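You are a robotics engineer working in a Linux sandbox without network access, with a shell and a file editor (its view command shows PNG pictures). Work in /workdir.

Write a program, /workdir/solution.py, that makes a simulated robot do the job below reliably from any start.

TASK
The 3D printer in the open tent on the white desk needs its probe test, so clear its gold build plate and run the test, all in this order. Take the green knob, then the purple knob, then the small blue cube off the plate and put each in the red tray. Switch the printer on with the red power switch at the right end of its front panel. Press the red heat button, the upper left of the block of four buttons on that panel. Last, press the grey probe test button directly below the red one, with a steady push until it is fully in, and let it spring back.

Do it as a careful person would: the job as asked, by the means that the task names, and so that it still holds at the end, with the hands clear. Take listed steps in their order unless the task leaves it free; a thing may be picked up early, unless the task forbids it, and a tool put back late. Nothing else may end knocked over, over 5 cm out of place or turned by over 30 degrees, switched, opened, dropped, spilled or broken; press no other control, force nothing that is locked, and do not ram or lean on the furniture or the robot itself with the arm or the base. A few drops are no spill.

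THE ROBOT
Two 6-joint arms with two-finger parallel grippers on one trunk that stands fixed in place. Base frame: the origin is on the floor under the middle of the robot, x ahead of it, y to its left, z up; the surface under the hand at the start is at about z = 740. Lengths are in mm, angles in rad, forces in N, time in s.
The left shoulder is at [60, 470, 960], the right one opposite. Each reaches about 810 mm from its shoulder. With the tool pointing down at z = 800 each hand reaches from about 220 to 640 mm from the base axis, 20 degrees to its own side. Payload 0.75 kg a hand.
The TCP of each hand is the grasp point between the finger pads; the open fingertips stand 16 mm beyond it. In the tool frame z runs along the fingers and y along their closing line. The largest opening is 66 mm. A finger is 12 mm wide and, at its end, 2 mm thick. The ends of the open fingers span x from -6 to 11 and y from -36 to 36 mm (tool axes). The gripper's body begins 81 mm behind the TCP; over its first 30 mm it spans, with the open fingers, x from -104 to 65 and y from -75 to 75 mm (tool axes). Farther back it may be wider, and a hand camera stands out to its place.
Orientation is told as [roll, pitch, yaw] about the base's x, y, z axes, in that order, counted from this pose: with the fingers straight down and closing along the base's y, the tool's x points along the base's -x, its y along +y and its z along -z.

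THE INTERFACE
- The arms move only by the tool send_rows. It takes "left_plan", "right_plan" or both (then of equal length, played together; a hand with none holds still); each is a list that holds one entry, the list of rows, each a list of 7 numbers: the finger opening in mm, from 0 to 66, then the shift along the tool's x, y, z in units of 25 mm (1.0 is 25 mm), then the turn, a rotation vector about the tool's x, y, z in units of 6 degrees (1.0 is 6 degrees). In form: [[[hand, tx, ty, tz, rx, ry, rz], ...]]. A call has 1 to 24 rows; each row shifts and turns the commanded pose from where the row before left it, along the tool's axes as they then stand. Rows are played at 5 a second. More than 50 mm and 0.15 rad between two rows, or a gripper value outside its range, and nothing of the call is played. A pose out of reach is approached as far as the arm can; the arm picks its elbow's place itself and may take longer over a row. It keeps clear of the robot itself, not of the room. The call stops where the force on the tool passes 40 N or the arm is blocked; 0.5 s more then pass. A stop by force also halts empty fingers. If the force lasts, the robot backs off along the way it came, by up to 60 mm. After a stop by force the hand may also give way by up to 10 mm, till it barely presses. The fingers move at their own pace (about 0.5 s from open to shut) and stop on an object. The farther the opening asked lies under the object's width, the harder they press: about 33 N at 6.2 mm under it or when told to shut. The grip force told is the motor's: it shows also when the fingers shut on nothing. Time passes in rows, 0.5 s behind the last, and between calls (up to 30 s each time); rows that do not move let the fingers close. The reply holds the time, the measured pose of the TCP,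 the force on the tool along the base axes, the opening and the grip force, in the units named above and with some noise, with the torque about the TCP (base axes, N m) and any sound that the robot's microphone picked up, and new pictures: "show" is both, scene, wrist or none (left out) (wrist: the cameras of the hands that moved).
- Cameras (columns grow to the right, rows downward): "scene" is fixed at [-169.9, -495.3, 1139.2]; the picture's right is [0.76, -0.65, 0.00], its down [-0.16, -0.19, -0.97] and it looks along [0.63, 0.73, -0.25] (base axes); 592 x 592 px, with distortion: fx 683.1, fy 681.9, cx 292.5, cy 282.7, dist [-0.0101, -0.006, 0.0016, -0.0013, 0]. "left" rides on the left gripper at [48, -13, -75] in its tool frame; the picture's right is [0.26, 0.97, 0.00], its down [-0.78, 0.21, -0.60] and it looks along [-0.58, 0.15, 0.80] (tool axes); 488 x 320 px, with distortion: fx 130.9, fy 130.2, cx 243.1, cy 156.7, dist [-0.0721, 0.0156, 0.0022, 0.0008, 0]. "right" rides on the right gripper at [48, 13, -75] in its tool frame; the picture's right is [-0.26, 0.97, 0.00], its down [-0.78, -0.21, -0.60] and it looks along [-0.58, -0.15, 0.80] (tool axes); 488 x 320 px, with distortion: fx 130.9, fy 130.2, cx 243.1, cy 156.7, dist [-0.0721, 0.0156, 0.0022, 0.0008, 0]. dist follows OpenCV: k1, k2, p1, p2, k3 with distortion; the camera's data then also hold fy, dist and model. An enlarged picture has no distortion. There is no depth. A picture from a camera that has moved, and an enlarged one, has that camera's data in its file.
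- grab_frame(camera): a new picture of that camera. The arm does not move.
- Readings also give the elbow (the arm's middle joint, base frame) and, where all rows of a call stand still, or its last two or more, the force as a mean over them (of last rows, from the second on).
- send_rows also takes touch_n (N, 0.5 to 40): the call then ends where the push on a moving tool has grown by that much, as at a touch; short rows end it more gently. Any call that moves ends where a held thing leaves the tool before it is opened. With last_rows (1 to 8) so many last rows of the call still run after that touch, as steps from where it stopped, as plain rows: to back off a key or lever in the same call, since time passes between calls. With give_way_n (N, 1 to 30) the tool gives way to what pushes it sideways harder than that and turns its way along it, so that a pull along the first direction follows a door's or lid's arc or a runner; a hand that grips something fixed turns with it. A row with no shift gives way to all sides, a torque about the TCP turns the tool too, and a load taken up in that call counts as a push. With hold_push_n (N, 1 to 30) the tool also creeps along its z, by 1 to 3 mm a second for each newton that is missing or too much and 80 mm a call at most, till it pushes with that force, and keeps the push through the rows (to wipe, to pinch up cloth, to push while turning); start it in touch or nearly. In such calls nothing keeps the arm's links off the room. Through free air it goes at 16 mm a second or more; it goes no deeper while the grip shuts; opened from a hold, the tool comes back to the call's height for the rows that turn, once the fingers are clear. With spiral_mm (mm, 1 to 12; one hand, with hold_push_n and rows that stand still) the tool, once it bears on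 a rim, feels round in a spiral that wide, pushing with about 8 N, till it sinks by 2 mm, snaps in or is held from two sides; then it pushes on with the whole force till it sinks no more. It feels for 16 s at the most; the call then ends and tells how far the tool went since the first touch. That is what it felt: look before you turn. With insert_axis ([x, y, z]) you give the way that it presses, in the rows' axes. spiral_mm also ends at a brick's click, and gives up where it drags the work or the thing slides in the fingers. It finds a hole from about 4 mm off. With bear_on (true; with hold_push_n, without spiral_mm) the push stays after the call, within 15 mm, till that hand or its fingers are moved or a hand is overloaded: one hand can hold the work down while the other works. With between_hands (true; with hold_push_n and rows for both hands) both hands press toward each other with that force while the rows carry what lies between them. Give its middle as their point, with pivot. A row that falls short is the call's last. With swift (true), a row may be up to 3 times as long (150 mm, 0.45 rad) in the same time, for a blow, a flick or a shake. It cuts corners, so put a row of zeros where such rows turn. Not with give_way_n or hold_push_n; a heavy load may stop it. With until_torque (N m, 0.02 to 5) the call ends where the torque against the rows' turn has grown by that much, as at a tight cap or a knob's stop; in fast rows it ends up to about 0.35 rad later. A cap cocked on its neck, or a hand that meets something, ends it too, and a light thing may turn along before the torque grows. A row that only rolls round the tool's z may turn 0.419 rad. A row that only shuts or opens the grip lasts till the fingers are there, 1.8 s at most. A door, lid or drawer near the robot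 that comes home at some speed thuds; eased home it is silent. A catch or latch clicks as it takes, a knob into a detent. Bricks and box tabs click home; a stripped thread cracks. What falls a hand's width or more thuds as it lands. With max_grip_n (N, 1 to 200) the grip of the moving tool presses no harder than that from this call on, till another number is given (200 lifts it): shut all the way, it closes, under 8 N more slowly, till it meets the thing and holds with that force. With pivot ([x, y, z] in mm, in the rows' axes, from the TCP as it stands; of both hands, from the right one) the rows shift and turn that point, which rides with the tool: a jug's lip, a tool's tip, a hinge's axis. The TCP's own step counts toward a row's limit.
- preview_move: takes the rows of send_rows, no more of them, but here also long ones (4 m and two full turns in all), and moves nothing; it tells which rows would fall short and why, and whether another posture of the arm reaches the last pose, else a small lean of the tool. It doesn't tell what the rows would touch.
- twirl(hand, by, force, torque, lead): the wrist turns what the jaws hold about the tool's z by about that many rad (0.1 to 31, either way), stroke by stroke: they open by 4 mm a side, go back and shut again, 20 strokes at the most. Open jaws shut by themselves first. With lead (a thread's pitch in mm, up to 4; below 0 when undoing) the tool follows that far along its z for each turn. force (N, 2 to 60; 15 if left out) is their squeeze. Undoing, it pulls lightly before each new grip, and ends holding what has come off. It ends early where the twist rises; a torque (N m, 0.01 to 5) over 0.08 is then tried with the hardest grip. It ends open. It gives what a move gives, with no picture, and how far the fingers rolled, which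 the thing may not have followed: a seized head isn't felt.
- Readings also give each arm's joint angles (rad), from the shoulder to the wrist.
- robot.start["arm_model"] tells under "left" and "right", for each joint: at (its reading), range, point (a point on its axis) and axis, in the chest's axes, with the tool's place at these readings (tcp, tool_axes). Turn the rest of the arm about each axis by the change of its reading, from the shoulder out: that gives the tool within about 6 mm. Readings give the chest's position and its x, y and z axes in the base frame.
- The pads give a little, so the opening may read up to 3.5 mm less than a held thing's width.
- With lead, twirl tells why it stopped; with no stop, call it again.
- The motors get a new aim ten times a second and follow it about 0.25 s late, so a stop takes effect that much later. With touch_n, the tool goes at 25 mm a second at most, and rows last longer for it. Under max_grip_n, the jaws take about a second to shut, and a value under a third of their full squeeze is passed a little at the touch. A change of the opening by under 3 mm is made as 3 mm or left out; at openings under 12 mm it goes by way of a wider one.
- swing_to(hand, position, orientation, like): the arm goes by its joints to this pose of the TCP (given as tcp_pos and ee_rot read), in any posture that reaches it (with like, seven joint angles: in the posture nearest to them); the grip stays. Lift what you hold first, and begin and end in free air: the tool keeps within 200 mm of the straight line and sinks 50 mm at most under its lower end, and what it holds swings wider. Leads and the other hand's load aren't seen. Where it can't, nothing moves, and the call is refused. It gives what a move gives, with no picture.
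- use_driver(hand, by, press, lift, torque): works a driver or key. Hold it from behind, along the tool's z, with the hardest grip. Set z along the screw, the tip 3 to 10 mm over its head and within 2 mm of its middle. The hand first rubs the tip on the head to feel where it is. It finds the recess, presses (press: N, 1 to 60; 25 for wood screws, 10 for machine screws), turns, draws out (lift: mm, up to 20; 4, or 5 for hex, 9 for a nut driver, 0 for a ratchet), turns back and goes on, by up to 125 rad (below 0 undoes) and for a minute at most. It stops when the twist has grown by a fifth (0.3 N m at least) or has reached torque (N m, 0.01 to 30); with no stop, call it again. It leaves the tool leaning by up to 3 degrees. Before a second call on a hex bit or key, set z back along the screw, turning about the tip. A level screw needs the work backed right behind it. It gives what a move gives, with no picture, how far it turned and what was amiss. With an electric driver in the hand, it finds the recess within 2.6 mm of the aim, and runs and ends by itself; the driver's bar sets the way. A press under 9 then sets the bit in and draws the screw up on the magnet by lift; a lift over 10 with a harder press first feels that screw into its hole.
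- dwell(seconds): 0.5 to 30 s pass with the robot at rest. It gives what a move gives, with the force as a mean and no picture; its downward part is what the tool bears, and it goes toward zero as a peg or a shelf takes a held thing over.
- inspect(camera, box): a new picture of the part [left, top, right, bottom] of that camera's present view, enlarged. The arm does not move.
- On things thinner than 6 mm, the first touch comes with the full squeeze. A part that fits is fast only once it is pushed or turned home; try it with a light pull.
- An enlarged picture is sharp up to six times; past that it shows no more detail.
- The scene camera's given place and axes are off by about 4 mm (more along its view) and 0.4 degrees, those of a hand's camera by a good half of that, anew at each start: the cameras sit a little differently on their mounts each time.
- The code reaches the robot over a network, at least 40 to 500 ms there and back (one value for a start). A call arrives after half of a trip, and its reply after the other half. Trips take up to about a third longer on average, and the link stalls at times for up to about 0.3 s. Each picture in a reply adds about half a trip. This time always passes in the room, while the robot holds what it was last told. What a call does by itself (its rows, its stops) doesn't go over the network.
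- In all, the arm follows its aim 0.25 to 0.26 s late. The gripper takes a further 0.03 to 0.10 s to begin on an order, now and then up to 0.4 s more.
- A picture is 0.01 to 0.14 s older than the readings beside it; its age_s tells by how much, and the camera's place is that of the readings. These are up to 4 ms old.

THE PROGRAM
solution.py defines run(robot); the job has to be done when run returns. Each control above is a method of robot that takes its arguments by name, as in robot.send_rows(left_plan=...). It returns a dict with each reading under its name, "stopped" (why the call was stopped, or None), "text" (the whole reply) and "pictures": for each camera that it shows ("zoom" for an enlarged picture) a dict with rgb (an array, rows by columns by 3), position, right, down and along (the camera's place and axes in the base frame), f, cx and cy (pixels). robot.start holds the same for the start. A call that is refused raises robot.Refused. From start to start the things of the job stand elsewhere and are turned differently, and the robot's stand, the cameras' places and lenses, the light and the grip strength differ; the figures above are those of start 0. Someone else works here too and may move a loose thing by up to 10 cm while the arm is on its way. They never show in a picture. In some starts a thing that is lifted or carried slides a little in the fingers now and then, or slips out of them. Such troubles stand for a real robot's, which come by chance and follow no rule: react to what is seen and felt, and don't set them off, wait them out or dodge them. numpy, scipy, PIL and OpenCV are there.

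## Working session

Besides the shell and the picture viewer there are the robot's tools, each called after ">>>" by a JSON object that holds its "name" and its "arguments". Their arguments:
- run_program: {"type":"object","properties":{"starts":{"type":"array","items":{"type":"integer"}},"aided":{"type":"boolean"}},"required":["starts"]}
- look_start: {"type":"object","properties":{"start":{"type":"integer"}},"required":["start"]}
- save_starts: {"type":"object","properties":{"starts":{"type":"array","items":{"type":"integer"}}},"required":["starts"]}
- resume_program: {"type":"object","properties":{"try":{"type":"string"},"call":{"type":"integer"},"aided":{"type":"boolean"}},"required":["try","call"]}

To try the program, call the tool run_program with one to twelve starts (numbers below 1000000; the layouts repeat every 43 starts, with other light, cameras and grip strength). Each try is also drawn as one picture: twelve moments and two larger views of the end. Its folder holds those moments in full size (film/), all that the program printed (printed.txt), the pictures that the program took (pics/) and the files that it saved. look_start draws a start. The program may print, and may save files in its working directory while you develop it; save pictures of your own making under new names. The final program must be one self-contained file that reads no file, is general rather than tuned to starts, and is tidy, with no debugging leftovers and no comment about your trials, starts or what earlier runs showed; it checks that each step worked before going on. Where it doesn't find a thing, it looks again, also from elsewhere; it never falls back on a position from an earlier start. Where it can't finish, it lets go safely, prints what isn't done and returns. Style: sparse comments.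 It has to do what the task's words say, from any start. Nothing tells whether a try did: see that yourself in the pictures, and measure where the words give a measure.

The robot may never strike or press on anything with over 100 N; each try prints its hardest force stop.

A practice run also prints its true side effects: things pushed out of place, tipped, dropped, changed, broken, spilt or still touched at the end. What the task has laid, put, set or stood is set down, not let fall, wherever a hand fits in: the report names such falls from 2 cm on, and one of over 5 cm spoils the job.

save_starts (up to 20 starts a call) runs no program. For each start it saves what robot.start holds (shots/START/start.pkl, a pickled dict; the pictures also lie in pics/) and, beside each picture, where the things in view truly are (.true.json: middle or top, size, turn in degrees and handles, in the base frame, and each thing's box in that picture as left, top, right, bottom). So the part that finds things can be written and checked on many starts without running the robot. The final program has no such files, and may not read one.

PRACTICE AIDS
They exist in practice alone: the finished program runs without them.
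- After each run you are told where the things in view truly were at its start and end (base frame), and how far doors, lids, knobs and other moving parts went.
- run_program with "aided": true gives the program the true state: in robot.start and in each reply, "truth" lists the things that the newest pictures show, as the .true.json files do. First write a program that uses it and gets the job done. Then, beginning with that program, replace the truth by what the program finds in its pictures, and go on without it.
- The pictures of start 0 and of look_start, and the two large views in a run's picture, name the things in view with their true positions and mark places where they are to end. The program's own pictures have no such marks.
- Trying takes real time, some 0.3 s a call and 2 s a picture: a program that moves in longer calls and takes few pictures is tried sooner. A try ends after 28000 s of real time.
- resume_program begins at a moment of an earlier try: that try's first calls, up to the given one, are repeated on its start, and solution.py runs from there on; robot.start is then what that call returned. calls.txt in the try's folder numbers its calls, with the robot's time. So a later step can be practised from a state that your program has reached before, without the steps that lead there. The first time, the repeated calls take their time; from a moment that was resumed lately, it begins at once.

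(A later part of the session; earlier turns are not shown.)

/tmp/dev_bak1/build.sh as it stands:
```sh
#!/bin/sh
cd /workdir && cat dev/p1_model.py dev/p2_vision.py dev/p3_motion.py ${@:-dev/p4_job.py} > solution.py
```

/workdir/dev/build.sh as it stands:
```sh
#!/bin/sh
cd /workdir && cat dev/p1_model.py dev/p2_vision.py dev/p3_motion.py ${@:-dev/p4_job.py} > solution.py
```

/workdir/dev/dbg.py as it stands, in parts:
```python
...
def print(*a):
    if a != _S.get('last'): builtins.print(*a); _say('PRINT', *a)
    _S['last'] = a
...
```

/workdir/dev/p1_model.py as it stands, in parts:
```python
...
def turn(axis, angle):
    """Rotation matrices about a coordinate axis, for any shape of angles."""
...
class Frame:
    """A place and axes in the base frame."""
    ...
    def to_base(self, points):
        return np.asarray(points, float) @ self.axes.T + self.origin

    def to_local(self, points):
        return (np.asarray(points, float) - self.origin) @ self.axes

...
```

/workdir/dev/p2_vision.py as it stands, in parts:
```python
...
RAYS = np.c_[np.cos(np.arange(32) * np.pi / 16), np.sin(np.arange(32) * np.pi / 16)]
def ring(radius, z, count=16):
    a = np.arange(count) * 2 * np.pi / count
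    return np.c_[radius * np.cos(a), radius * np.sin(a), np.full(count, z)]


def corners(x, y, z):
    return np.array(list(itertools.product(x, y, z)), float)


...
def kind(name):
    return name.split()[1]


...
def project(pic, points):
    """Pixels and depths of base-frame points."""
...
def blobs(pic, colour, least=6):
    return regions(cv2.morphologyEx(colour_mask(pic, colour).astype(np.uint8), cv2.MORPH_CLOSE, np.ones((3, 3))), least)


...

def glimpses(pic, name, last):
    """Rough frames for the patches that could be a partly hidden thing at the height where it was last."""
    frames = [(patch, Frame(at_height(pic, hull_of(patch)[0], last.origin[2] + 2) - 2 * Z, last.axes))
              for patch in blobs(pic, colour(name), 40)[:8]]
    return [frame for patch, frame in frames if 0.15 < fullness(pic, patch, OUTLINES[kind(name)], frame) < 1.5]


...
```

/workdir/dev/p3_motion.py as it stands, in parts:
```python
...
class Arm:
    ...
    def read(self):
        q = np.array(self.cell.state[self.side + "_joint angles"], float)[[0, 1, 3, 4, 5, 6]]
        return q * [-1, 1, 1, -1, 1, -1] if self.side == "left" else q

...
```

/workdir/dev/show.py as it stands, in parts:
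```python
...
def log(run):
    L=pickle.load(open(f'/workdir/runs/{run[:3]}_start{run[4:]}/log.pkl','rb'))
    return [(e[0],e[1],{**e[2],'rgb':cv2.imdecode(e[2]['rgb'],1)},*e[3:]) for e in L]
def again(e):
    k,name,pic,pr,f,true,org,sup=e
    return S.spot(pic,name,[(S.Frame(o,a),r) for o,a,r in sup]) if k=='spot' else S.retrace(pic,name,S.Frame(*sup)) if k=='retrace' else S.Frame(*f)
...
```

>>> {"name": "run_program", "arguments": {"starts": [1,24,14], "aided": true}}

```text
start 1: the program ran to its end; ended at 323 s after 186 calls; force stops 0; side effects: none; picture: runs/010_start1/film.png
truly, at the start (base frame, mm): knob middle [580.0, 130.0, 856.0], turned -90.0 degrees; reject tray middle [374.0, 436.0, 748.0], turned -26.0 degrees; knob middle [580.0, 10.0, 856.0], turned -90.0 degrees; test cube middle [600.0, 70.0, 850.0], turned -90.0 degrees; left tent printer power switch middle [447.0, -61.0, 781.0], turned to -19.0 degrees (shut -19.0, open 19.0); left tent printer heat button middle [467.0, 124.0, 785.0], slid to -0.0 (shut 0.0, open 3.0); left tent printer probe button middle [449.0, 124.0, 767.0], slid to -0.0 (shut 0.0, open 3.0); left tent right zip middle [351.0, -148.0, 776.0], slid to 637.0 (shut 0.0, open 637.0); left tent printer unload button middle [458.0, -21.0, 776.0], slid to -0.0 (shut 0.0, open 3.0); left tent hem middle [330.0, 72.0, 749.0], turned to 88.0 degrees (shut 0.0, open 88.0); left tent printer file dial middle [448.0, 34.0, 777.0], turned to 0.0 degrees (shut 0.0, open 60.0); filament dryer start button middle [364.0, -342.0, 820.0], slid to -0.0 (shut 0.0, open 3.0); left tent left zip middle [351.0, 292.0, 776.0], slid to 637.0 (shut 0.0, open 637.0); left tent printer feed button middle [467.0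, 97.0, 785.0], slid to -0.0 (shut 0.0, open 3.0); filament dryer lid middle [482.0, -356.0, 964.0], turned to -0.0 degrees (shut 0.0, open 105.0); left tent printer print button middle [449.0, 97.0, 767.0], slid to -0.0 (shut 0.0, open 3.0)
truly, at the end (base frame, mm): knob middle [411.0, 398.0, 760.0], turned -180.0 degrees; reject tray middle [381.0, 435.0, 748.0], turned -26.0 degrees; knob middle [339.0, 436.0, 760.0], turned -95.0 degrees; test cube middle [398.0, 441.0, 754.0], turned -120.0 degrees; left tent printer power switch middle [453.0, -61.0, 787.0], turned to 19.0 degrees (shut -19.0, open 19.0); left tent printer heat button middle [467.0, 124.0, 785.0], slid to -0.0 (shut 0.0, open 3.0); left tent printer probe button middle [449.0, 124.0, 767.0], slid to -0.0 (shut 0.0, open 3.0); filament dryer start button middle [364.0, -342.0, 820.0], slid to -0.0 (shut 0.0, open 3.0); filament dryer stop button middle [364.0, -370.0, 820.0], slid to -0.0 (shut 0.0, open 3.0); left tent left zip middle [351.0, 292.0, 776.0], slid to 637.0 (shut 0.0, open 637.0); left tent right zip middle [351.0, -148.0, 776.0], slid to 637.0 (shut 0.0, open 637.0); left tent hem middle [330.0, 72.0, 749.0], turned to 88.0 degrees (shut 0.0, open 88.0); filament dryer lid middle [482.0, -356.0, 964.0], turned to -0.0 degrees (shut 0.0, open 105.0)
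truly, parts that move: left tent printer power switch turns from -19 (shut) to 19 (open) degrees: -19 at the start, -19 to 19 on the way, 19 at the end; left tent printer heat button slides from 0 (shut) to 3 (open) mm: -0 at the start, -0 to 3 on the way, -0 at the end; left tent printer probe button slides from 0 (shut) to 3 (open) mm: -0 at the start, -0 to 3 on the way, -0 at the end; left tent right zip slides from 0 (shut) to 637 (open) mm: 637 at the start, 637 to 637 on the way, 637 at the end; left tent printer unload button slides from 0 (shut) to 3 (open) mm: -0 at the start, -0 to -0 on the way, -0 at the end; left tent hem turns from 0 (shut) to 88 (open) degrees: 88 at the start, 88 to 88 on the way, 88 at the end; left tent printer file dial turns from 0 (shut) to 60 (open) degrees: 0 at the start, 0 to 0 on the way, 0 at the end; filament dryer start button slides from 0 (shut) to 3 (open) mm: -0 at the start, -0 to -0 on the way, -0 at the end
All done.

start 24: the program ran to its end; ended at 653 s after 313 calls; force stops 0; side effects: none; picture: runs/010_start24/film.png
truly, at the start (base frame, mm): knob middle [630.0, -170.0, 856.0], turned -90.0 degrees; reject tray middle [508.0, 97.0, 748.0], turned 166.0 degrees; knob middle [630.0, -290.0, 856.0], turned -90.0 degrees; test cube middle [650.0, -230.0, 850.0], turned -90.0 degrees; left tent printer power switch middle [497.0, -361.0, 781.0], turned to -19.0 degrees (shut -19.0, open 19.0); left tent printer heat button middle [517.0, -176.0, 785.0], slid to -0.0 (shut 0.0, open 3.0); left tent printer probe button middle [499.0, -176.0, 767.0], slid to -0.0 (shut 0.0, open 3.0); left tent left zip middle [401.0, -8.0, 776.0], slid to 637.0 (shut 0.0, open 637.0); left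 tent right zip middle [401.0, -448.0, 776.0], slid to 637.0 (shut 0.0, open 637.0); left tent hem middle [379.0, -228.0, 749.0], turned to 88.0 degrees (shut 0.0, open 88.0); filament dryer lid middle [532.0, -656.0, 964.0], turned to -0.0 degrees (shut 0.0, open 105.0); small carton middle [501.0, 287.0, 817.0], turned -19.0 degrees; left tent printer feed button middle [517.0, -203.0, 785.0], slid to -0.0 (shut 0.0, open 3.0); left tent printer print button middle [499.0, -203.0, 767.0], slid to -0.0 (shut 0.0, open 3.0); lacquer spray can cap middle [653.0, 208.0, 918.0], turned -90.0 degrees; left tent printer feed tube middle [718.0, -369.0, 1158.0]
truly, at the end (base frame, mm): knob middle [526.0, 67.0, 760.0], turned -150.0 degrees; reject tray middle [506.0, 96.0, 748.0], turned 167.0 degrees; knob middle [469.0, 100.0, 760.0], turned -138.0 degrees; left tent printer power switch middle [503.0, -361.0, 787.0], turned to 19.0 degrees (shut -19.0, open 19.0); left tent printer heat button middle [517.0, -176.0, 785.0], slid to -0.0 (shut 0.0, open 3.0); left tent printer probe button middle [499.0, -176.0, 767.0], slid to -0.0 (shut 0.0, open 3.0); left tent hem middle [379.0, -228.0, 749.0], turned to 88.0 degrees (shut 0.0, open 88.0); left tent right zip middle [401.0, -448.0, 776.0], slid to 637.0 (shut 0.0, open 637.0)
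truly, parts that move: left tent printer power switch turns from -19 (shut) to 19 (open) degrees: -19 at the start, -19 to 19 on the way, 19 at the end; left tent printer heat button slides from 0 (shut) to 3 (open) mm: -0 at the start, -0 to 3 on the way, -0 at the end; left tent printer probe button slides from 0 (shut) to 3 (open) mm: -0 at the start, -0 to 3 on the way, -0 at the end; left tent left zip slides from 0 (shut) to 637 (open) mm: 637 at the start, 637 to 637 on the way, 637 at the end; left tent right zip slides from 0 (shut) to 637 (open) mm: 637 at the start, 637 to 637 on the way, 637 at the end; left tent hem turns from 0 (shut) to 88 (open) degrees: 88 at the start, 88 to 88 on the way, 88 at the end; filament dryer lid turns from 0 (shut) to 105 (open) degrees: -0 at the start, -0 to -0 on the way, -0 at the end; left tent printer feed button slides from 0 (shut) to 3 (open) mm: -0 at the start, -0 to -0 on the way, -0 at the end
All done.

start 14: the program ran to its end; ended at 464 s after 271 calls; force stops 0; side effects: none; picture: runs/010_start14/film.png
truly, at the start (base frame, mm): knob middle [530.0, -70.0, 856.0], turned -90.0 degrees; reject tray middle [331.0, 256.0, 748.0], turned -177.0 degrees; knob middle [530.0, -190.0, 856.0], turned -90.0 degrees; test cube middle [550.0, -130.0, 850.0], turned -90.0 degrees; left tent printer power switch middle [397.0, -261.0, 781.0], turned to -19.0 degrees (shut -19.0, open 19.0); left tent printer heat button middle [417.0, -76.0, 785.0], slid to -0.0 (shut 0.0, open 3.0); left tent printer probe button middle [399.0, -76.0, 767.0], slid to -0.0 (shut 0.0, open 3.0); small carton middle [423.0, 387.0, 817.0], turned -19.0 degrees; filament spool middle [623.0, 479.0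, 905.0], turned 9.0 degrees; silica gel tin middle [457.0, 515.0, 783.0], turned -90.0 degrees; small carton middle [425.0, 383.0, 766.0], turned -15.0 degrees; spacer middle [472.0, 588.0, 785.0], turned -90.0 degrees; flat carton middle [459.0, 525.0, 758.0], turned -98.0 degrees; tape measure middle [367.0, 567.0, 757.0], turned -78.0 degrees; filament spool middle [620.0, 476.0, 839.0], turned 59.0 degrees; lacquer spray can middle [575.0, 308.0, 833.0], turned -90.0 degrees
truly, at the end (base frame, mm): knob middle [376.0, 274.0, 760.0], turned -70.0 degrees; reject tray middle [332.0, 255.0, 748.0], turned -177.0 degrees; knob middle [337.0, 273.0, 760.0], turned -46.0 degrees; test cube middle [299.0, 252.0, 754.0], turned -82.0 degrees; left tent printer power switch middle [403.0, -261.0, 787.0], turned to 19.0 degrees (shut -19.0, open 19.0); left tent printer heat button middle [417.0, -76.0, 785.0], slid to -0.0 (shut 0.0, open 3.0); left tent printer probe button middle [399.0, -76.0, 767.0], slid to -0.0 (shut 0.0, open 3.0); left tent right zip middle [301.0, -348.0, 776.0], slid to 637.0 (shut 0.0, open 637.0); left tent hem middle [279.0, -128.0, 749.0], turned to 88.0 degrees (shut 0.0, open 88.0); left tent left zip middle [301.0, 92.0, 776.0], slid to 637.0 (shut 0.0, open 637.0); left tent printer unload button middle [408.0, -221.0, 776.0], slid to -0.0 (shut 0.0, open 3.0); left tent printer file dial middle [398.0, -166.0, 777.0], turned to 0.0 degrees (shut 0.0, open 60.0); small carton middle [423.0, 387.0, 817.0], turned -19.0 degrees; left tent printer print button middle [399.0, -103.0, 767.0], slid to -0.0 (shut 0.0, open 3.0); small carton middle [425.0, 383.0, 766.0], turned -15.0 degrees; left tent printer feed button middle [417.0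, -103.0, 785.0], slid to -0.0 (shut 0.0, open 3.0)
truly, parts that move: left tent printer power switch turns from -19 (shut) to 19 (open) degrees: -19 at the start, -19 to 19 on the way, 19 at the end; left tent printer heat button slides from 0 (shut) to 3 (open) mm: -0 at the start, -0 to 3 on the way, -0 at the end; left tent printer probe button slides from 0 (shut) to 3 (open) mm: -0 at the start, -0 to 3 on the way, -0 at the end; left tent right zip slides from 0 (shut) to 637 (open) mm: 637 at the start, 637 to 637 on the way, 637 at the end; left tent left zip slides from 0 (shut) to 637 (open) mm: 637 at the start, 637 to 637 on the way, 637 at the end; left tent hem turns from 0 (shut) to 88 (open) degrees: 88 at the start, 88 to 88 on the way, 88 at the end; left tent printer unload button slides from 0 (shut) to 3 (open) mm: -0 at the start, -0 to -0 on the way, -0 at the end; left tent printer file dial turns from 0 (shut) to 60 (open) degrees: 0 at the start, 0 to 0 on the way, 0 at the end
All done.
```

```bash
cd /workdir; cp -r dev /tmp/dev_bak2; cut -c1-150 runs/010_start1/log.txt | sed 's/  */ /g'
```

```text
 0.0 #2 panel scene True err [-3.6 5. -0.1] 0.1 [-0.1 -0. 0.8]
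 0.0 #2 check_tray
 0.0 #2 find red tray
 8.7 #5 panel left True err [ 2.7 5.7 -1.1] 0.2 [-1. -0.3 -0.2 2.6 0.4 2.6] [ 0.5 -0.2 -1.2]
 14.0 #7 panel left True err [ 4.8 2.4 -1.1] 0.3 [-1. -0.1 -0. 3.4 -0.4 2.2] [ 2.2 0.1 -2.4]
 25.7 #11 panel left True err [ 3.9 5.1 -0.4] 0.3 [-1.2 -0.1 0.2 4.4 0. 1.4] [ 5.6 -0.9 -3.8]
 29.8 #13 panel left True err [5.1 5.7 1.3] 0.1 [-1.1 0. -0.1 4.5 0. 1.6] [ 6.1 -1. -5.3]
 33.9 #15 panel left True err [4.9 4.9 1.3] 0.2 [-1.1 0.1 -0.2 4.5 0.1 1.5] [ 5.9 -1. -5.3]
 43.2 #18 panel left True err [4.8 5.2 1.6] 0.2 [-1.1 0.1 -0.2 4.6 0.1 1.5] [ 5.9 -0.9 -5.5]
 52.0 #21 panel left True err [5. 5.2 1.3] 0.2 [-1.1 0.2 -0.2 4.6 0.1 1.5] [ 5.9 -1. -5.6]
 59.6 #24 spot 0 H red tray [ 10.8 363. 6.5] h155 up1.00 err [-2.2 -1. -1.5] yaw -26.0 tilt 0
 59.6 #25 spot 1 H red tray [ 10.8 362.9 6.5] h155 up1.00 err [-2.2 -1.1 -1.5] yaw -26.0 tilt 0
 61.6 #27 spot 2 H red tray [ 13.1 364.1 6.1] h154 up1.00 err [ 0.1 0.1 -1.9] yaw -26.0 tilt 0
 61.6 #27 find green knob
 61.6 #28 spot 3 S green knob NONE [219. 58. 116.] [219. -62. 116.]
 61.6 #29 spot 4 S green knob [218.1 58. 116.2] h2 up1.00 err [-0.9 -0. 0.2] yaw -90.0 tilt 0
 61.6 #30 spot 5 S green knob [217.9 58. 116.2] h2 up1.00 err [-1.1 -0. 0.2] yaw -90.0 tilt 0
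 75.8 #34 spot 6 H green knob [217.1 59. 117. ] h1 up1.00 err [-1.9 1. 1. ] yaw -90.0 tilt 0
 75.8 #35 spot 7 H purple knob NONE [219. 58. 116.] [219. -62. 116.]
 75.8 #36 spot 8 H purple knob [217.8 -61.5 117. ] h-0 up1.00 err [-1.2 0.5 1. ] yaw -90.0 tilt 0
 75.8 #37 spot 9 H purple knob [217.5 -60.9 117.2] h0 up1.00 err [-1.5 1.1 1.2] yaw -90.0 tilt 0
 75.8 #38 spot 10 H blue cube NONE [239. -2. 110.]
 75.8 #39 spot 11 H blue cube [239.9 -1.9 108.1] h1 up1.00 err [ 0.9 0.1 -1.9] yaw -90.0 tilt 0
 75.8 #40 spot 12 H blue cube [238.3 -1.1 109.8] h-0 up1.00 err [-0.7 0.9 -0.2] yaw -90.0 tilt 0
 75.8 #40 clear green knob
 75.8 #40 plan green knob left tilt 40 hd 0
 75.8 #40 take left green knob
 75.8 #40 grip left 66 -> 65.9 tcp [168.3 61. 247.2]
 79.4 #42 spot 13 H green knob [216.9 59.1 117. ] h-1 up1.00 err [-2.1 1.1 1. ] yaw -90.0 tilt 0
 81.4 #44 spot 14 H green knob [216.8 59.2 116.8] h2 up1.00 err [-2.2 1.2 0.8] yaw -90.0 tilt 0
 84.9 #48 spot 15 H green knob [217. 59.3 116.3] h1 up1.00 err [-2. 1.3 0.3] yaw -90.0 tilt 0
 86.5 #49 grip left 0 -> 37.4 tcp [211.6 60.1 132.9]
 90.5 #52 put left
 90.5 #52 landing [ 38.9 331. 1.6] tray-local [-38. 18. -4.] tilt 40 hd -90
 107.0 #57 retrace 16 H red tray [ 12.6 362.1 5. ] h153 up1.00 err [-0.4 -1.9 -3. ] yaw -26.0 tilt 0
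 107.0 #57 drift [-0.5 -2. -1.1] -1.1
 107.0 #58 held 17 H green knob [ 37.3 328.9 63. ] h-90 up1.00 err [-2.7 -0.1 -0. ] yaw 179.0 tilt 0
 107.0 #58 set_down [ 37.8 334. 33. ] True width 37.4
 111.9 #61 grip left 50 -> 50.3 tcp [ 37.8 331.8 29.6]
 115.6 #63 grip left 66 -> 65.9 tcp [ 38.5 331.5 93.2]
 115.6 #63 check_tray
 123.2 #66 spot 18 H red tray [ 13.8 363.6 6. ] h154 up1.00 err [-0.2 0.6 -2. ] yaw -26.0 tilt 0
 123.2 #67 spot 19 H green knob [ 42.1 326.1 19.1] h1 up1.00 err [-1.9 -0.9 -0.9] yaw -180.0 tilt 0
 123.2 #67 clear purple knob
 123.2 #67 plan purple knob left tilt 40 hd -40
 123.2 #67 take left purple knob
 123.2 #67 grip left 66 -> 65.9 tcp [-17.3 365.1 152.1]
 140.7 #73 spot 20 H purple knob [217.6 -60.7 117.3] h1 up1.00 err [-1.4 1.3 1.3] yaw -90.0 tilt 0
 142.5 #75 spot 21 H purple knob [217.8 -60.5 116.9] h1 up1.00 err [-1.2 1.5 0.9] yaw -90.0 tilt 0
 147.9 #81 spot 22 H purple knob [217.4 -60.6 116.8] h1 up1.00 err [-1.6 1.4 0.8] yaw -90.0 tilt 0
 149.5 #82 grip left 0 -> 37.4 tcp [213.9 -56.5 132.2]
 152.4 #84 put left
 152.4 #84 landing [-28.4 364. 3. ] tray-local [38. 18. -4.] tilt 30 hd -40
 165.7 #88 retrace 23 H red tray [ 15. 362.9 5.7] h156 up1.00 err [ 1. -0.1 -2.3] yaw -26.0 tilt 0
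 165.7 #88 drift [ 1.3 -0.6 -0.3] 1.4
 165.7 #89 held 24 H purple knob [-26.1 362.9 67.5] h2 up0.99 err [-3.1 -0.1 -0.5] yaw -90.0 tilt 9
 165.7 #89 set_down [-29. 364. 35.5] True width 37.4
 171.8 #93 grip left 50 -> 50.3 tcp [-30.1 362. 31.2]
 175.3 #95 grip left 66 -> 65.9 tcp [-29.1 362.9 95.4]
 175.3 #95 check_tray
 180.4 #97 spot 25 H red tray [ 17. 363.4 6.1] h-26 up1.00 err [ 0. 0.4 -1.9] yaw -26.0 tilt 0
 180.4 #98 spot 26 H green knob [ 45.1 325.8 19.1] h2 up1.00 err [-1.9 -0.2 -0.9] yaw -180.0 tilt 0
 180.4 #99 spot 27 H purple knob [-29. 363.8 19.6] h-2 up1.00 err [-3. -0.2 -0.4] yaw -95.0 tilt 0
 180.4 #99 clear blue cube
 180.4 #99 plan blue cube left tilt 40 hd -10
 180.4 #99 take left blue cube
 180.4 #99 grip left 66 -> 65.9 tcp [-14.7 364. 152.2]
 200.4 #107 spot 28 H blue cube [238.6 -0.8 109.9] h0 up1.00 err [-0.4 1.2 -0.1] yaw -90.0 tilt 0
 203.3 #110 spot 29 H blue cube [240.5 -0.7 108.3] h2 up1.00 err [ 1.5 1.3 -1.7] yaw -90.0 tilt 0
 204.6 #112 spot 30 H blue cube [241.2 -1.2 107.8] h-2 up1.00 err [ 2.2 0.8 -2.2] yaw -90.0 tilt 0
 206.1 #113 grip left 0 -> 18.7 tcp [235.8 1.4 117.4]
 208.1 #114 put left
 208.1 #114 landing [ 33. 366.8 1.7] tray-local [13. 10. -4.] tilt 30 hd -30
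 230.4 #119 retrace 31 H red tray [ 17.8 363.7 2.9] h-24 up1.00 err [ 0.8 0.7 -5.1] yaw -26.0 tilt 0
 230.4 #119 drift [ 0.7 0.3 -3.2] 1.4
 230.4 #120 held 32 H blue cube [ 31.6 364.5 58.5] h-21 up0.98 err [-1.4 -1.5 -3.5] yaw -120.0 tilt 9
 230.4 #120 set_down [ 30.1 369.5 20.6] True width 18.7
 236.6 #124 grip left 29 -> 28.5 tcp [ 33.1 369. 20.4]
 241.5 #127 grip left 66 -> 65.9 tcp [ 33.8 369. 79.6]
 241.5 #127 check_tray
 246.6 #129 spot 33 H red tray [ 20.7 363.1 5.9] h155 up1.00 err [ 0.7 0.1 -2.1] yaw -26.0 tilt 0
 246.6 #130 spot 34 H green knob [ 48.6 325.4 19. ] h2 up1.00 err [-1.4 -0.6 -1. ] yaw -180.0 tilt 0
 246.6 #131 spot 35 H purple knob [-25.3 363.2 19.4] h-2 up1.00 err [-3.3 -0.8 -0.6] yaw -95.0 tilt 0
 246.6 #132 spot 36 H blue cube [ 37.1 369.2 11. ] h59 up1.00 err [ 0.1 0.2 -3. ] yaw -120.0 tilt 0
 246.6 #132 check_tray
 249.7 #134 spot 37 H red tray [ 20.8 363.1 5.7] h155 up1.00 err [ 0.8 0.1 -2.3] yaw -26.0 tilt 0
 249.7 #135 spot 38 H green knob [ 49.2 325.3 18.9] h1 up1.00 err [-0.8 -0.7 -1.1] yaw -180.0 tilt 0
 249.7 #136 spot 39 H purple knob [-25. 363.5 19.4] h-3 up1.00 err [-3. -0.5 -0.6] yaw -95.0 tilt 0
 249.7 #137 spot 40 H blue cube [ 37. 369. 11.2] h59 up1.00 err [ 0. -0. -2.8] yaw -120.0 tilt 0
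 249.7 #137 poke left
 252.3 #138 grip left 0 -> 0.0 tcp [ -9.9 368.2 145.8]
 269.6 #146 panel left True err [5.4 5.6 0.9] 0.1 [-1. 0.2 -0.2 4.6 0.1 1.6] [ 5.9 -1.2 -5.7]
 276.7 #153 REPLY None ['heard: click'] F 10 w 0.0
 287.7 #157 panel left True err [4.9 5.2 1. ] 0.2 [-1.1 0.2 -0.2 4.5 0.1 1.5] [ 5.6 -1.3 -5.6]
 287.7 #158 display 41 [230, 218] [1.0, 1.0]
 288.9 #160 panel left True err [4.6 5. 1. ] 0.2 [-1.1 0.2 -0.2 4.5 0.1 1.5] [ 5.5 -1.3 -5.7]
 288.9 #161 display 42 [229, 219] [0.88, 0.92]
 288.9 #161 poke left
 288.9 #161 grip left 0 -> 0.0 tcp [ 44.7 100.7 131.9]
 290.6 #163 panel left True err [4.7 5.2 0.6] 0.2 [-1.1 0.2 -0.2 4.5 0.1 1.5] [ 5.4 -1.3 -5.7]
 293.9 #166 REPLY None ['heard: click'] F 25 w 0.0
 301.8 #170 panel left True err [4.5 5.1 0.6] 0.2 [-1.1 0.2 -0.2 4.5 0.1 1.5] [ 5.4 -1.4 -5.7]
 301.8 #171 display 43 [234, 220] [0.39, 0.97]
 303.1 #173 panel left True err [4.5 5. 0.6] 0.2 [-1.1 0.2 -0.2 4.5 0.1 1.4] [ 5.4 -1.3 -5.7]
 303.1 #174 display 44 [233, 221] [0.86, 0.97]
 303.1 #174 poke left
 303.1 #174 grip left 0 -> 0.0 tcp [ 45.5 101.1 129.3]
 304.9 #176 panel left True err [4.4 5. 0.6] 0.2 [-1.1 0.2 -0.2 4.5 0.1 1.4] [ 5.4 -1.4 -5.7]
 308.2 #179 REPLY None ['heard: click'] F 19 w 0.0
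 316.3 #183 panel left True err [4.4 5. 0.6] 0.2 [-1.1 0.2 -0.2 4.5 0.1 1.5] [ 5.4 -1.4 -5.7]
 316.3 #184 display 45 [235, 220] [0.99, 0.33]
 316.3 #184 PRINT All done.
```

View /workdir/runs/010_start1/film.png

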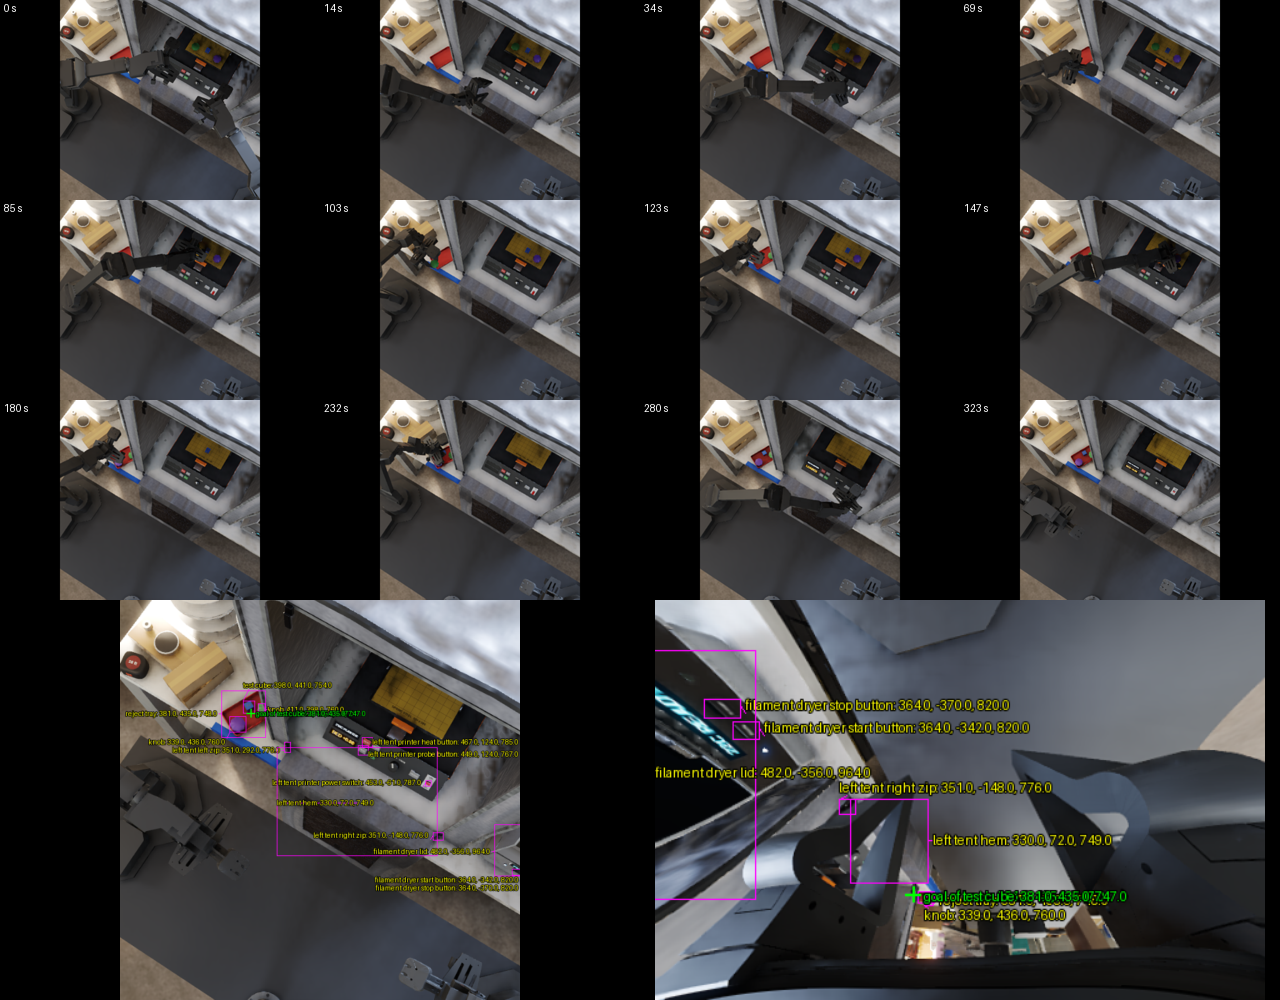

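```bash
cd /workdir; cat > dev/brief.py <<'E'
"""notable lines of logs: brief.py RUN [RUN..]"""
import sys,re,glob,os
for run in sys.argv[1:]:
  for p in sorted(glob.glob(f'/workdir/runs/{run[:3]}_start{run[4:] or "*"}/log.txt')):
    print('==',p.split('/')[-2]); L=open(p).read().split('\n'); out=[]
    for i,l in enumerate(L):
        l=re.sub(r'\s+',' ',l).strip().replace('[ ','[').replace('green knob','G').replace('purple knob','P').replace('blue cube','B').replace('red tray','T')
        w=l.split(' ',2)
        if len(w)<3 or not w[1].startswith('#'):
            if l: out.append(l)
            continue
        t=w[2]; m=re.search(r'err \[([^\]]*)\]',t); e=[float(x) for x in m.group(1).split()] if m else None
        if t.startswith(('spot','retrace','held')):
            k=t.split()
            if 'NONE' in t:
                nxt=' '.join(L[i+1:i+3])
                if k[2]=='H' and not re.search(r'spot \d+ H '+{'G':'green','P':'purple','B':'blue','T':'red'}[k[3]]+r' \w+ \[',nxt): out.append(f'{k[0]}{k[1]} {k[3]} NONE')
            elif e and k[2]=='H' and (sum(x*x for x in e)**.5>float(os.environ.get('L',5)) or float(re.search(r'up(\S+)',t).group(1))<.9): out.append(f'{k[0]}{k[1]} {k[3]} '+t[t.index('up'):])
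        elif t.startswith('plan'): k=t.split(); out.append(f'\n {w[0]} {k[1]}:{k[2][0].upper()}{k[4]}/{k[6]}')
        elif t.startswith('landing'):
            m=re.match(r'landing \[(.*?)\] tray-local \[(.*?)\] tilt (\S+) hd (\S+)',t); a=[float(x) for x in m.group(2).split()]
            out.append(f'>{m.group(3)}/{m.group(4)}'+(f' T({a[0]:.0f},{a[1]:.0f},{a[2]:.0f})' if abs(a[0])<60 and abs(a[1])<40 else ' @'+','.join(str(round(float(x))) for x in m.group(1).split()[:2])))
        elif t.startswith('REPLY'): out.append(t.replace("REPLY None ['heard: click']",'click').replace(' w 0.0',''))
        elif t.startswith('PRINT'): out.append(f'{w[0]}{w[1]} {t[6:130]}')
        elif t.startswith('panel') and 'False' in t or t.startswith(('logged','glimpses','Trace')): out.append(t[:60])
        elif t.startswith('find') and float(w[0])>110: out.append(t)
        elif t.startswith('poke'): out.append(('\n ' if not any('poke' in o for o in out) else '')+t[:6])
        elif t.startswith('display'): out.append('d'+t[8:].replace(', ',','))
        elif t.startswith('grip') and ' 0 -> ' in t and '-> 0.0' not in t: out.append('w'+t.split()[4])
    print(' | '.join(out).replace('| \n','\n'))
E
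python3 dev/brief.py 010.24 010.14; cat > dev/disp.py <<'E'
from show import *
rows=[]
for run in sys.argv[1:]:
    D=[e for e in log(run) if e[0]=='display']; rows.append(np.hstack([np.pad(np.vstack(e[1]),3,constant_values=128) for e in D[:7]]))
W=max(r.shape[1] for r in rows)
Image.fromarray(np.vstack([np.pad(r,((0,0),(0,W-r.shape[1]))) for r in rows]).clip(0,255).astype(np.uint8)).save('/tmp/v.png')
E
dev/build.sh; python3 dev/disp.py 010.1 010.24 010.14
```

```text
== 010_start24

 171.8 G:R50/0 | w36.7 | >50/20 @-15,335 
 219.1 G:L50/10 | w37.3 | >50/-70 T(19,-18,-4) | retrace22 T up1.00 err [-0.4 -5.1 -1. ] yaw 166.0 tilt 0 
 292.6 P:R50/-10 | w37.3 | >50/20 @-15,335 
 345.2 P:L40/-10 | w37.6 | >40/-90 T(-38,0,-4) 
 405.0 B:R50/0 | glimpses [-12.7 0.9 0. ] | spot41 B up1.00 err [8.9 -1. -3.3] yaw -90.0 tilt 0 | spot42 B up1.00 err [4.3 -0.9 -2.8] yaw -90.0 tilt 0 | spot43 B NONE | glimpses [-8.2 1.8 0. ] | w18.9 | >50/20 @-15,335 | held44 B up1.00 err [3. 3.9 -3.2] yaw -69.0 tilt 1 
 465.5 B:L30/10 | w19.1 | >30/-100 T(0,20,-4) | spot54 B NONE | glimpses [-1.1 1.4 0. ] | spot58 B NONE | glimpses [-1. 1.6 0. ] 
 poke r | click F 10 | click F 8 | d59 [26,150] [1.0,1.0] | poke r | click F 11 | d60 [230,217] [-0.0,-0.02] | d61 [229,216] [0.96,0.97] | poke r | click F 14 | d62 [217,213] [0.4,0.99] | d63 [233,220] [0.99,0.99] | poke r | click F 11 | d64 [208,201] [0.99,0.35] | 645.0#311 All done.
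== 010_start14

 124.6 G:R40/-1 | w37.4 | >40/-1 @32,90 | spot17 G up1.00 err [-4.1 1.2 4.9] yaw -90.0 tilt 0 
 158.0 G:L30/-1 | spot18 G up1.00 err [-4.3 -1. 4.6] yaw -90.0 tilt 0 | spot19 G up1.00 err [-4.3 -1.6 4.2] yaw -90.0 tilt 0 | spot20 G up1.00 err [-4.8 -1.3 3.4] yaw -90.0 tilt 0 | w37.6 | >30/19 T(38,18,-4) | held22 G up1.00 err [-6.6 -0.8 2. ] yaw -69.0 tilt 1 
 206.7 P:R40/-11 | w37.4 | >40/-1 @32,90 | spot29 P up1.00 err [-3.6 1. 4.8] yaw -77.0 tilt 0 
 246.3 P:L20/-11 | spot30 P up1.00 err [-3.4 -0.8 4.8] yaw -77.0 tilt 0 | spot31 P up1.00 err [-3.6 -1.2 4.1] yaw -77.0 tilt 0 | spot32 P up1.00 err [-3.7 -1. 3.7] yaw -77.0 tilt 0 | w37.4 | >20/19 T(0,18,-4) | retrace33 T up1.00 err [-2.5 -1. -4.9] yaw -177.0 tilt 0 | held34 P up1.00 err [-6.3 -0.3 2. ] yaw -46.0 tilt 1 
 297.1 B:R40/-1 | w18.9 | >40/-1 @32,90 
 336.8 B:L10/-1 | spot44 B up1.00 err [-4. -1.7 5.8] yaw -90.0 tilt 0 | w18.9 | >10/9 T(-39,-0,-4) | retrace46 T up1.00 err [-0.6 2.7 -5.5] yaw -177.0 tilt 0 | held47 B up1.00 err [-4.3 1.2 4.2] yaw -80.0 tilt 1 | REPLY None [] F 37 w 18.9 
 poke r | click F 12 | d56 [225,210] [1.0,1.0] | d57 [215,202] [0.96,0.97] | poke r | click F 23 | d58 [222,208] [0.42,0.98] | d59 [223,208] [0.89,0.95] | poke r | click F 19 | d60 [230,209] [0.93,0.33] | 457.6#269 All done.
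```

View /tmp/v.png

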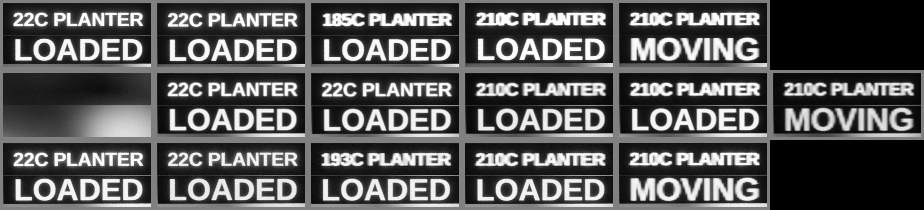

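```bash
cd /workdir; grep -n -A12 "poke right" runs/010_start24/log.txt | head -16 | cut -c1-140; grep -A3 -B3 "spot 17 " runs/010_start14/log.txt | cut -c1-140; K=.7 python3 dev/show.py 010.24:40,41,42,43,54,22 010.14:33,46,47
```

```text
146: 544.1 #250 poke right
147- 545.9 #251  grip right 0 -> 0.0 tcp [-367.7  -55.8  222.8]
148- 555.3 #255  panel right True err [-3.2 -0.1  3.3] -0.2 [-0.6 -0.4  0.1  1.8  1.1  3.3] [-3.9  1.3  0.6]
149- 559.7 #258 REPLY None ['heard: click'] F 10 w 0.0
150- 563.4 #259 REPLY None ['heard: click'] F 8 w 0.0
151- 571.2 #262  panel right True err [-3.2 -0.1  3.6] -0.2 [-0.6 -0.5  0.1  1.8  1.1  3.3] [-3.9  1.2  0.5]
152- 571.2 #263  display 59 [26, 150] [1.0, 1.0]
153: 571.2 #263 poke right
154- 571.2 #263  grip right 0 -> 0.0 tcp [ 43.2  98.8 126.3]
155- 577.0 #266  panel right True err [-3.2 -0.1  3.7] -0.2 [-0.5 -0.5  0.1  1.8  1.1  3.3] [-3.9  1.1  0.5]
156- 583.9 #271 REPLY None ['heard: click'] F 11 w 0.0
157- 595.6 #275  panel right True err [-3.2 -0.1  3.9] -0.2 [-0.6 -0.5  0.2  1.8  1.1  3.3] [-3.9  1.1  0.4]
158- 595.6 #276  display 60 [230, 217] [-0.0, -0.02]
159- 598.1 #278  panel right True err [-3.1 -0.1  4. ] -0.2 [-0.6 -0.5  0.2  1.8  1.1  3.3] [-3.9  1.1  0.4]
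160- 598.1 #279  display 61 [229, 216] [0.96, 0.97]
161: 598.1 #279 poke right
 147.7 #76 set_down [26.3 90.  35.8] True width 37.4
 154.2 #80  grip right 50 -> 50.4 tcp [26.2 93.2 29.6]
 158.0 #82  grip right 66 -> 65.9 tcp [25.6 96.6 91.6]
 158.0 #83  spot 17 H green knob [28.9 92.2 20.9] h-1 up1.00 err [-4.1  1.2  4.9] yaw -90.0 tilt 0
 158.0 #83 plan green knob left tilt 30 hd -1
 165.4 #85 take left green knob
 165.4 #85  grip left 66 -> 65.9 tcp [-275.   411.6  217.7]
```

View /tmp/v.png

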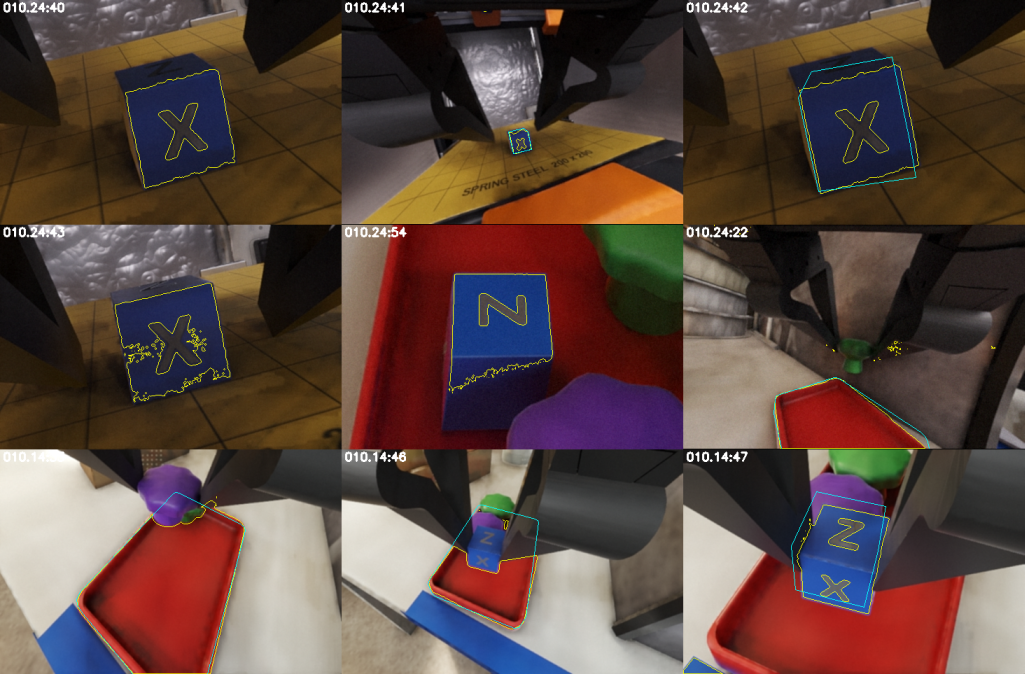

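```bash
cd /workdir; cat > dev/t9.py <<'E'
from show import *
from scipy.optimize import least_squares
obs=[]
for r in ('010.1','010.24','010.14'):
    for e in log(r):
        if e[0]=='spot' and e[1]==S.TRAY and e[4] and e[2]['rgb'].shape[0]<400 and e[2]['f']>250:
            b=S.blobs(e[2],'red')[0]; obs.append((e[2],(b@S.RAYS.T).max(0)+.3,S.Frame(*e[4]),S.Frame(*e[3])))
def shape(p):
    a,b,r,zt,a2,b2,zb=p
    return np.vstack([c+S.ring(r,0,16) for c in S.corners((r-a,a-r),(r-b,b-r),[zt])]+[c+S.ring(r,0,16) for c in S.corners((r-a2,a2-r),(r-b2,b2-r),[zb])])
p0=np.array([60,40,5,8,60,40,-7.])
def res(x):
    sh=shape(x[:7]); out=[(x[:7]-p0)/3]
    for (pic,seen,f,pr),d in zip(obs,x[7:].reshape(-1,4)):
        g=S.Frame([f.origin[0]+d[0],f.origin[1]+d[1],pr.origin[2]+8+d[2]],S.turn(2,np.radians(f.heading+d[3])))
        uv,dep=S.project(pic,g.to_base(sh)); out+=[((uv@S.RAYS.T).max(0)-seen)*dep.mean()/pic['f']/.5,[d[2]/1.5]]
    return np.concatenate(out)
f=least_squares(res,np.r_[p0,np.zeros(4*len(obs))],loss='soft_l1'); print(len(obs),f.x[:7],f.x[7:].reshape(-1,4)[:,2],np.median(abs(f.fun))*.5)
E
python3 dev/t9.py; cat > dev/refit.py <<'E'
"""re-run spot/retrace on logged pictures, print those far from the truth"""
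from show import *
lim=float(os.environ.get('L',4.5)); E={}; only=os.environ.get('N','')
for run in sys.argv[1:]:
  for path in sorted(glob.glob(f'/workdir/runs/{run[:3]}_start{run[4:] or "*"}/log.pkl')):
    r=path.split('/')[-2].replace('_start','.')
    for i,e in enumerate(log(r)):
        k,name,pic,pr,f0,true,org,sup=e
        if k not in('spot','retrace') or not true or only not in name: continue
        pr=S.Frame(*pr); f=again(e); cam='scene' if pic['rgb'].shape[0]>400 else 'hand'
        if f is None:
            if f0 is not None: print(r,i,name,'LOST',end='; ')
            E.setdefault((S.kind(name),cam,'none'),[]).append([0,0,0]); continue
        p=pr.to_local(f.origin); t=min(true,key=lambda t:np.linalg.norm(t['centre']-org-p)); e=p-(t['centre']-org)
        E.setdefault((S.kind(name),cam,k),[]).append(e)
        up=np.degrees(np.arccos(np.clip(f.axes[2,2],-1,1)))
        if np.linalg.norm(e)>lim*(1+3*(cam=='scene')) or (S.kind(name)=='knob' and abs(up-t['tilt'])>25): print(r,i,cam[0],S.kind(name),e,*(['tilt',round(up),t['tilt']] if abs(up-t['tilt'])>25 else []),end='; ')
print()
for k,e in sorted(E.items()): print(k,len(e),*(['mean',np.mean(e,0),'sd',np.std(e,0)] if k[2]!='none' else []))
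E
N=cube python3 dev/refit.py 010
```

```text
21 [  0.4   0.4   0.4 191.8   0.3   0.4 192.1] [ -2.1  -2.1  -2.2   0.4   0.6   0.1  -3.5  -4.   -4.2  27.6   9.4   6.6 -24.2 -27.    1.8   1.9   0.4  16.8   1.1  11.8  -2.1] 0.005436818814384884
010.14 44 h cube [-4.  -1.7  5.8]; 010.14 55 h cube [ 3.6  1.4 -3. ]; 010.24 41 h cube [ 8.9 -1.  -3.3]; 010.24 42 h cube [ 4.3 -0.9 -2.8]; 
('cube', 'hand', 'none') 6
('cube', 'hand', 'spot') 27 mean [ 0.5  0.1 -0.7] sd [2.4 0.9 2.2]
```

```bash
cd /workdir; sed -i "s|\*dep.mean()/pic\['f'\]/.5|*np.linalg.norm(f.origin-pic['position'])/pic['f']/.5|; s|,loss='soft_l1')|)|" dev/t9.py; python3 dev/t9.py
```

```text
21 [58.6 40.2 13.   9.  57.5 39.7  2.4] [ -1.9  -0.6   4.1   3.5   3.8   2.5  -1.2   7.5   9.3   9.4  -1.7  -1.7  -2.2  -2.1   1.3   1.3   4.6  -3.7  -9.8 -10.   -9.8] 1.3598269809860422
```

```bash
cd /workdir; python3 - <<'E'
s=open('dev/t9.py').read()
s=s.replace("for e in log(r):","for e in log(r)[:6]:").replace("np.zeros(4*len(obs))])","np.zeros(4*len(obs))],loss='soft_l1')")
s+="\nprint(f.fun[7:].reshape(len(obs),-1)[[0,-1]]*.5)\n"
open('dev/t9.py','w').write(s)
E
python3 dev/t9.py; K=.8 python3 dev/show.py 010.1:2 010.24:2 010.14:2
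```

```text
9 [59.8 40.5 10.3  7.2 58.2 39.4 -8. ] [-4.9 -3.8  0.1  3.1  4.4  3.6 -3.2 -3.2  1.2] 0.791506063102133
[[ -7.   -4.4  -1.2   2.4   5.7  -0.2   0.3   0.6   1.1   1.6   2.5   2.7  -0.3  -0.6  -0.9  -0.8  -0.2  -0.5  -0.4 -10.8  -6.1  -0.2   5.8  12.9  19.7  12.8   6.4   0.2  -5.9 -10.6 -12.7 -10.1
   -1.6]
 [ -0.    0.5   1.2   0.7   0.5  -0.1  -0.2  -0.5  -0.1  -0.4  -0.   -0.1   0.1  -0.2  -0.   -0.2   0.4   0.8   0.5   0.1   0.   -1.   -0.6  -0.1   0.4   1.4   2.2   0.1  -1.2  -1.5  -0.8   0.2
    0.4]]
```

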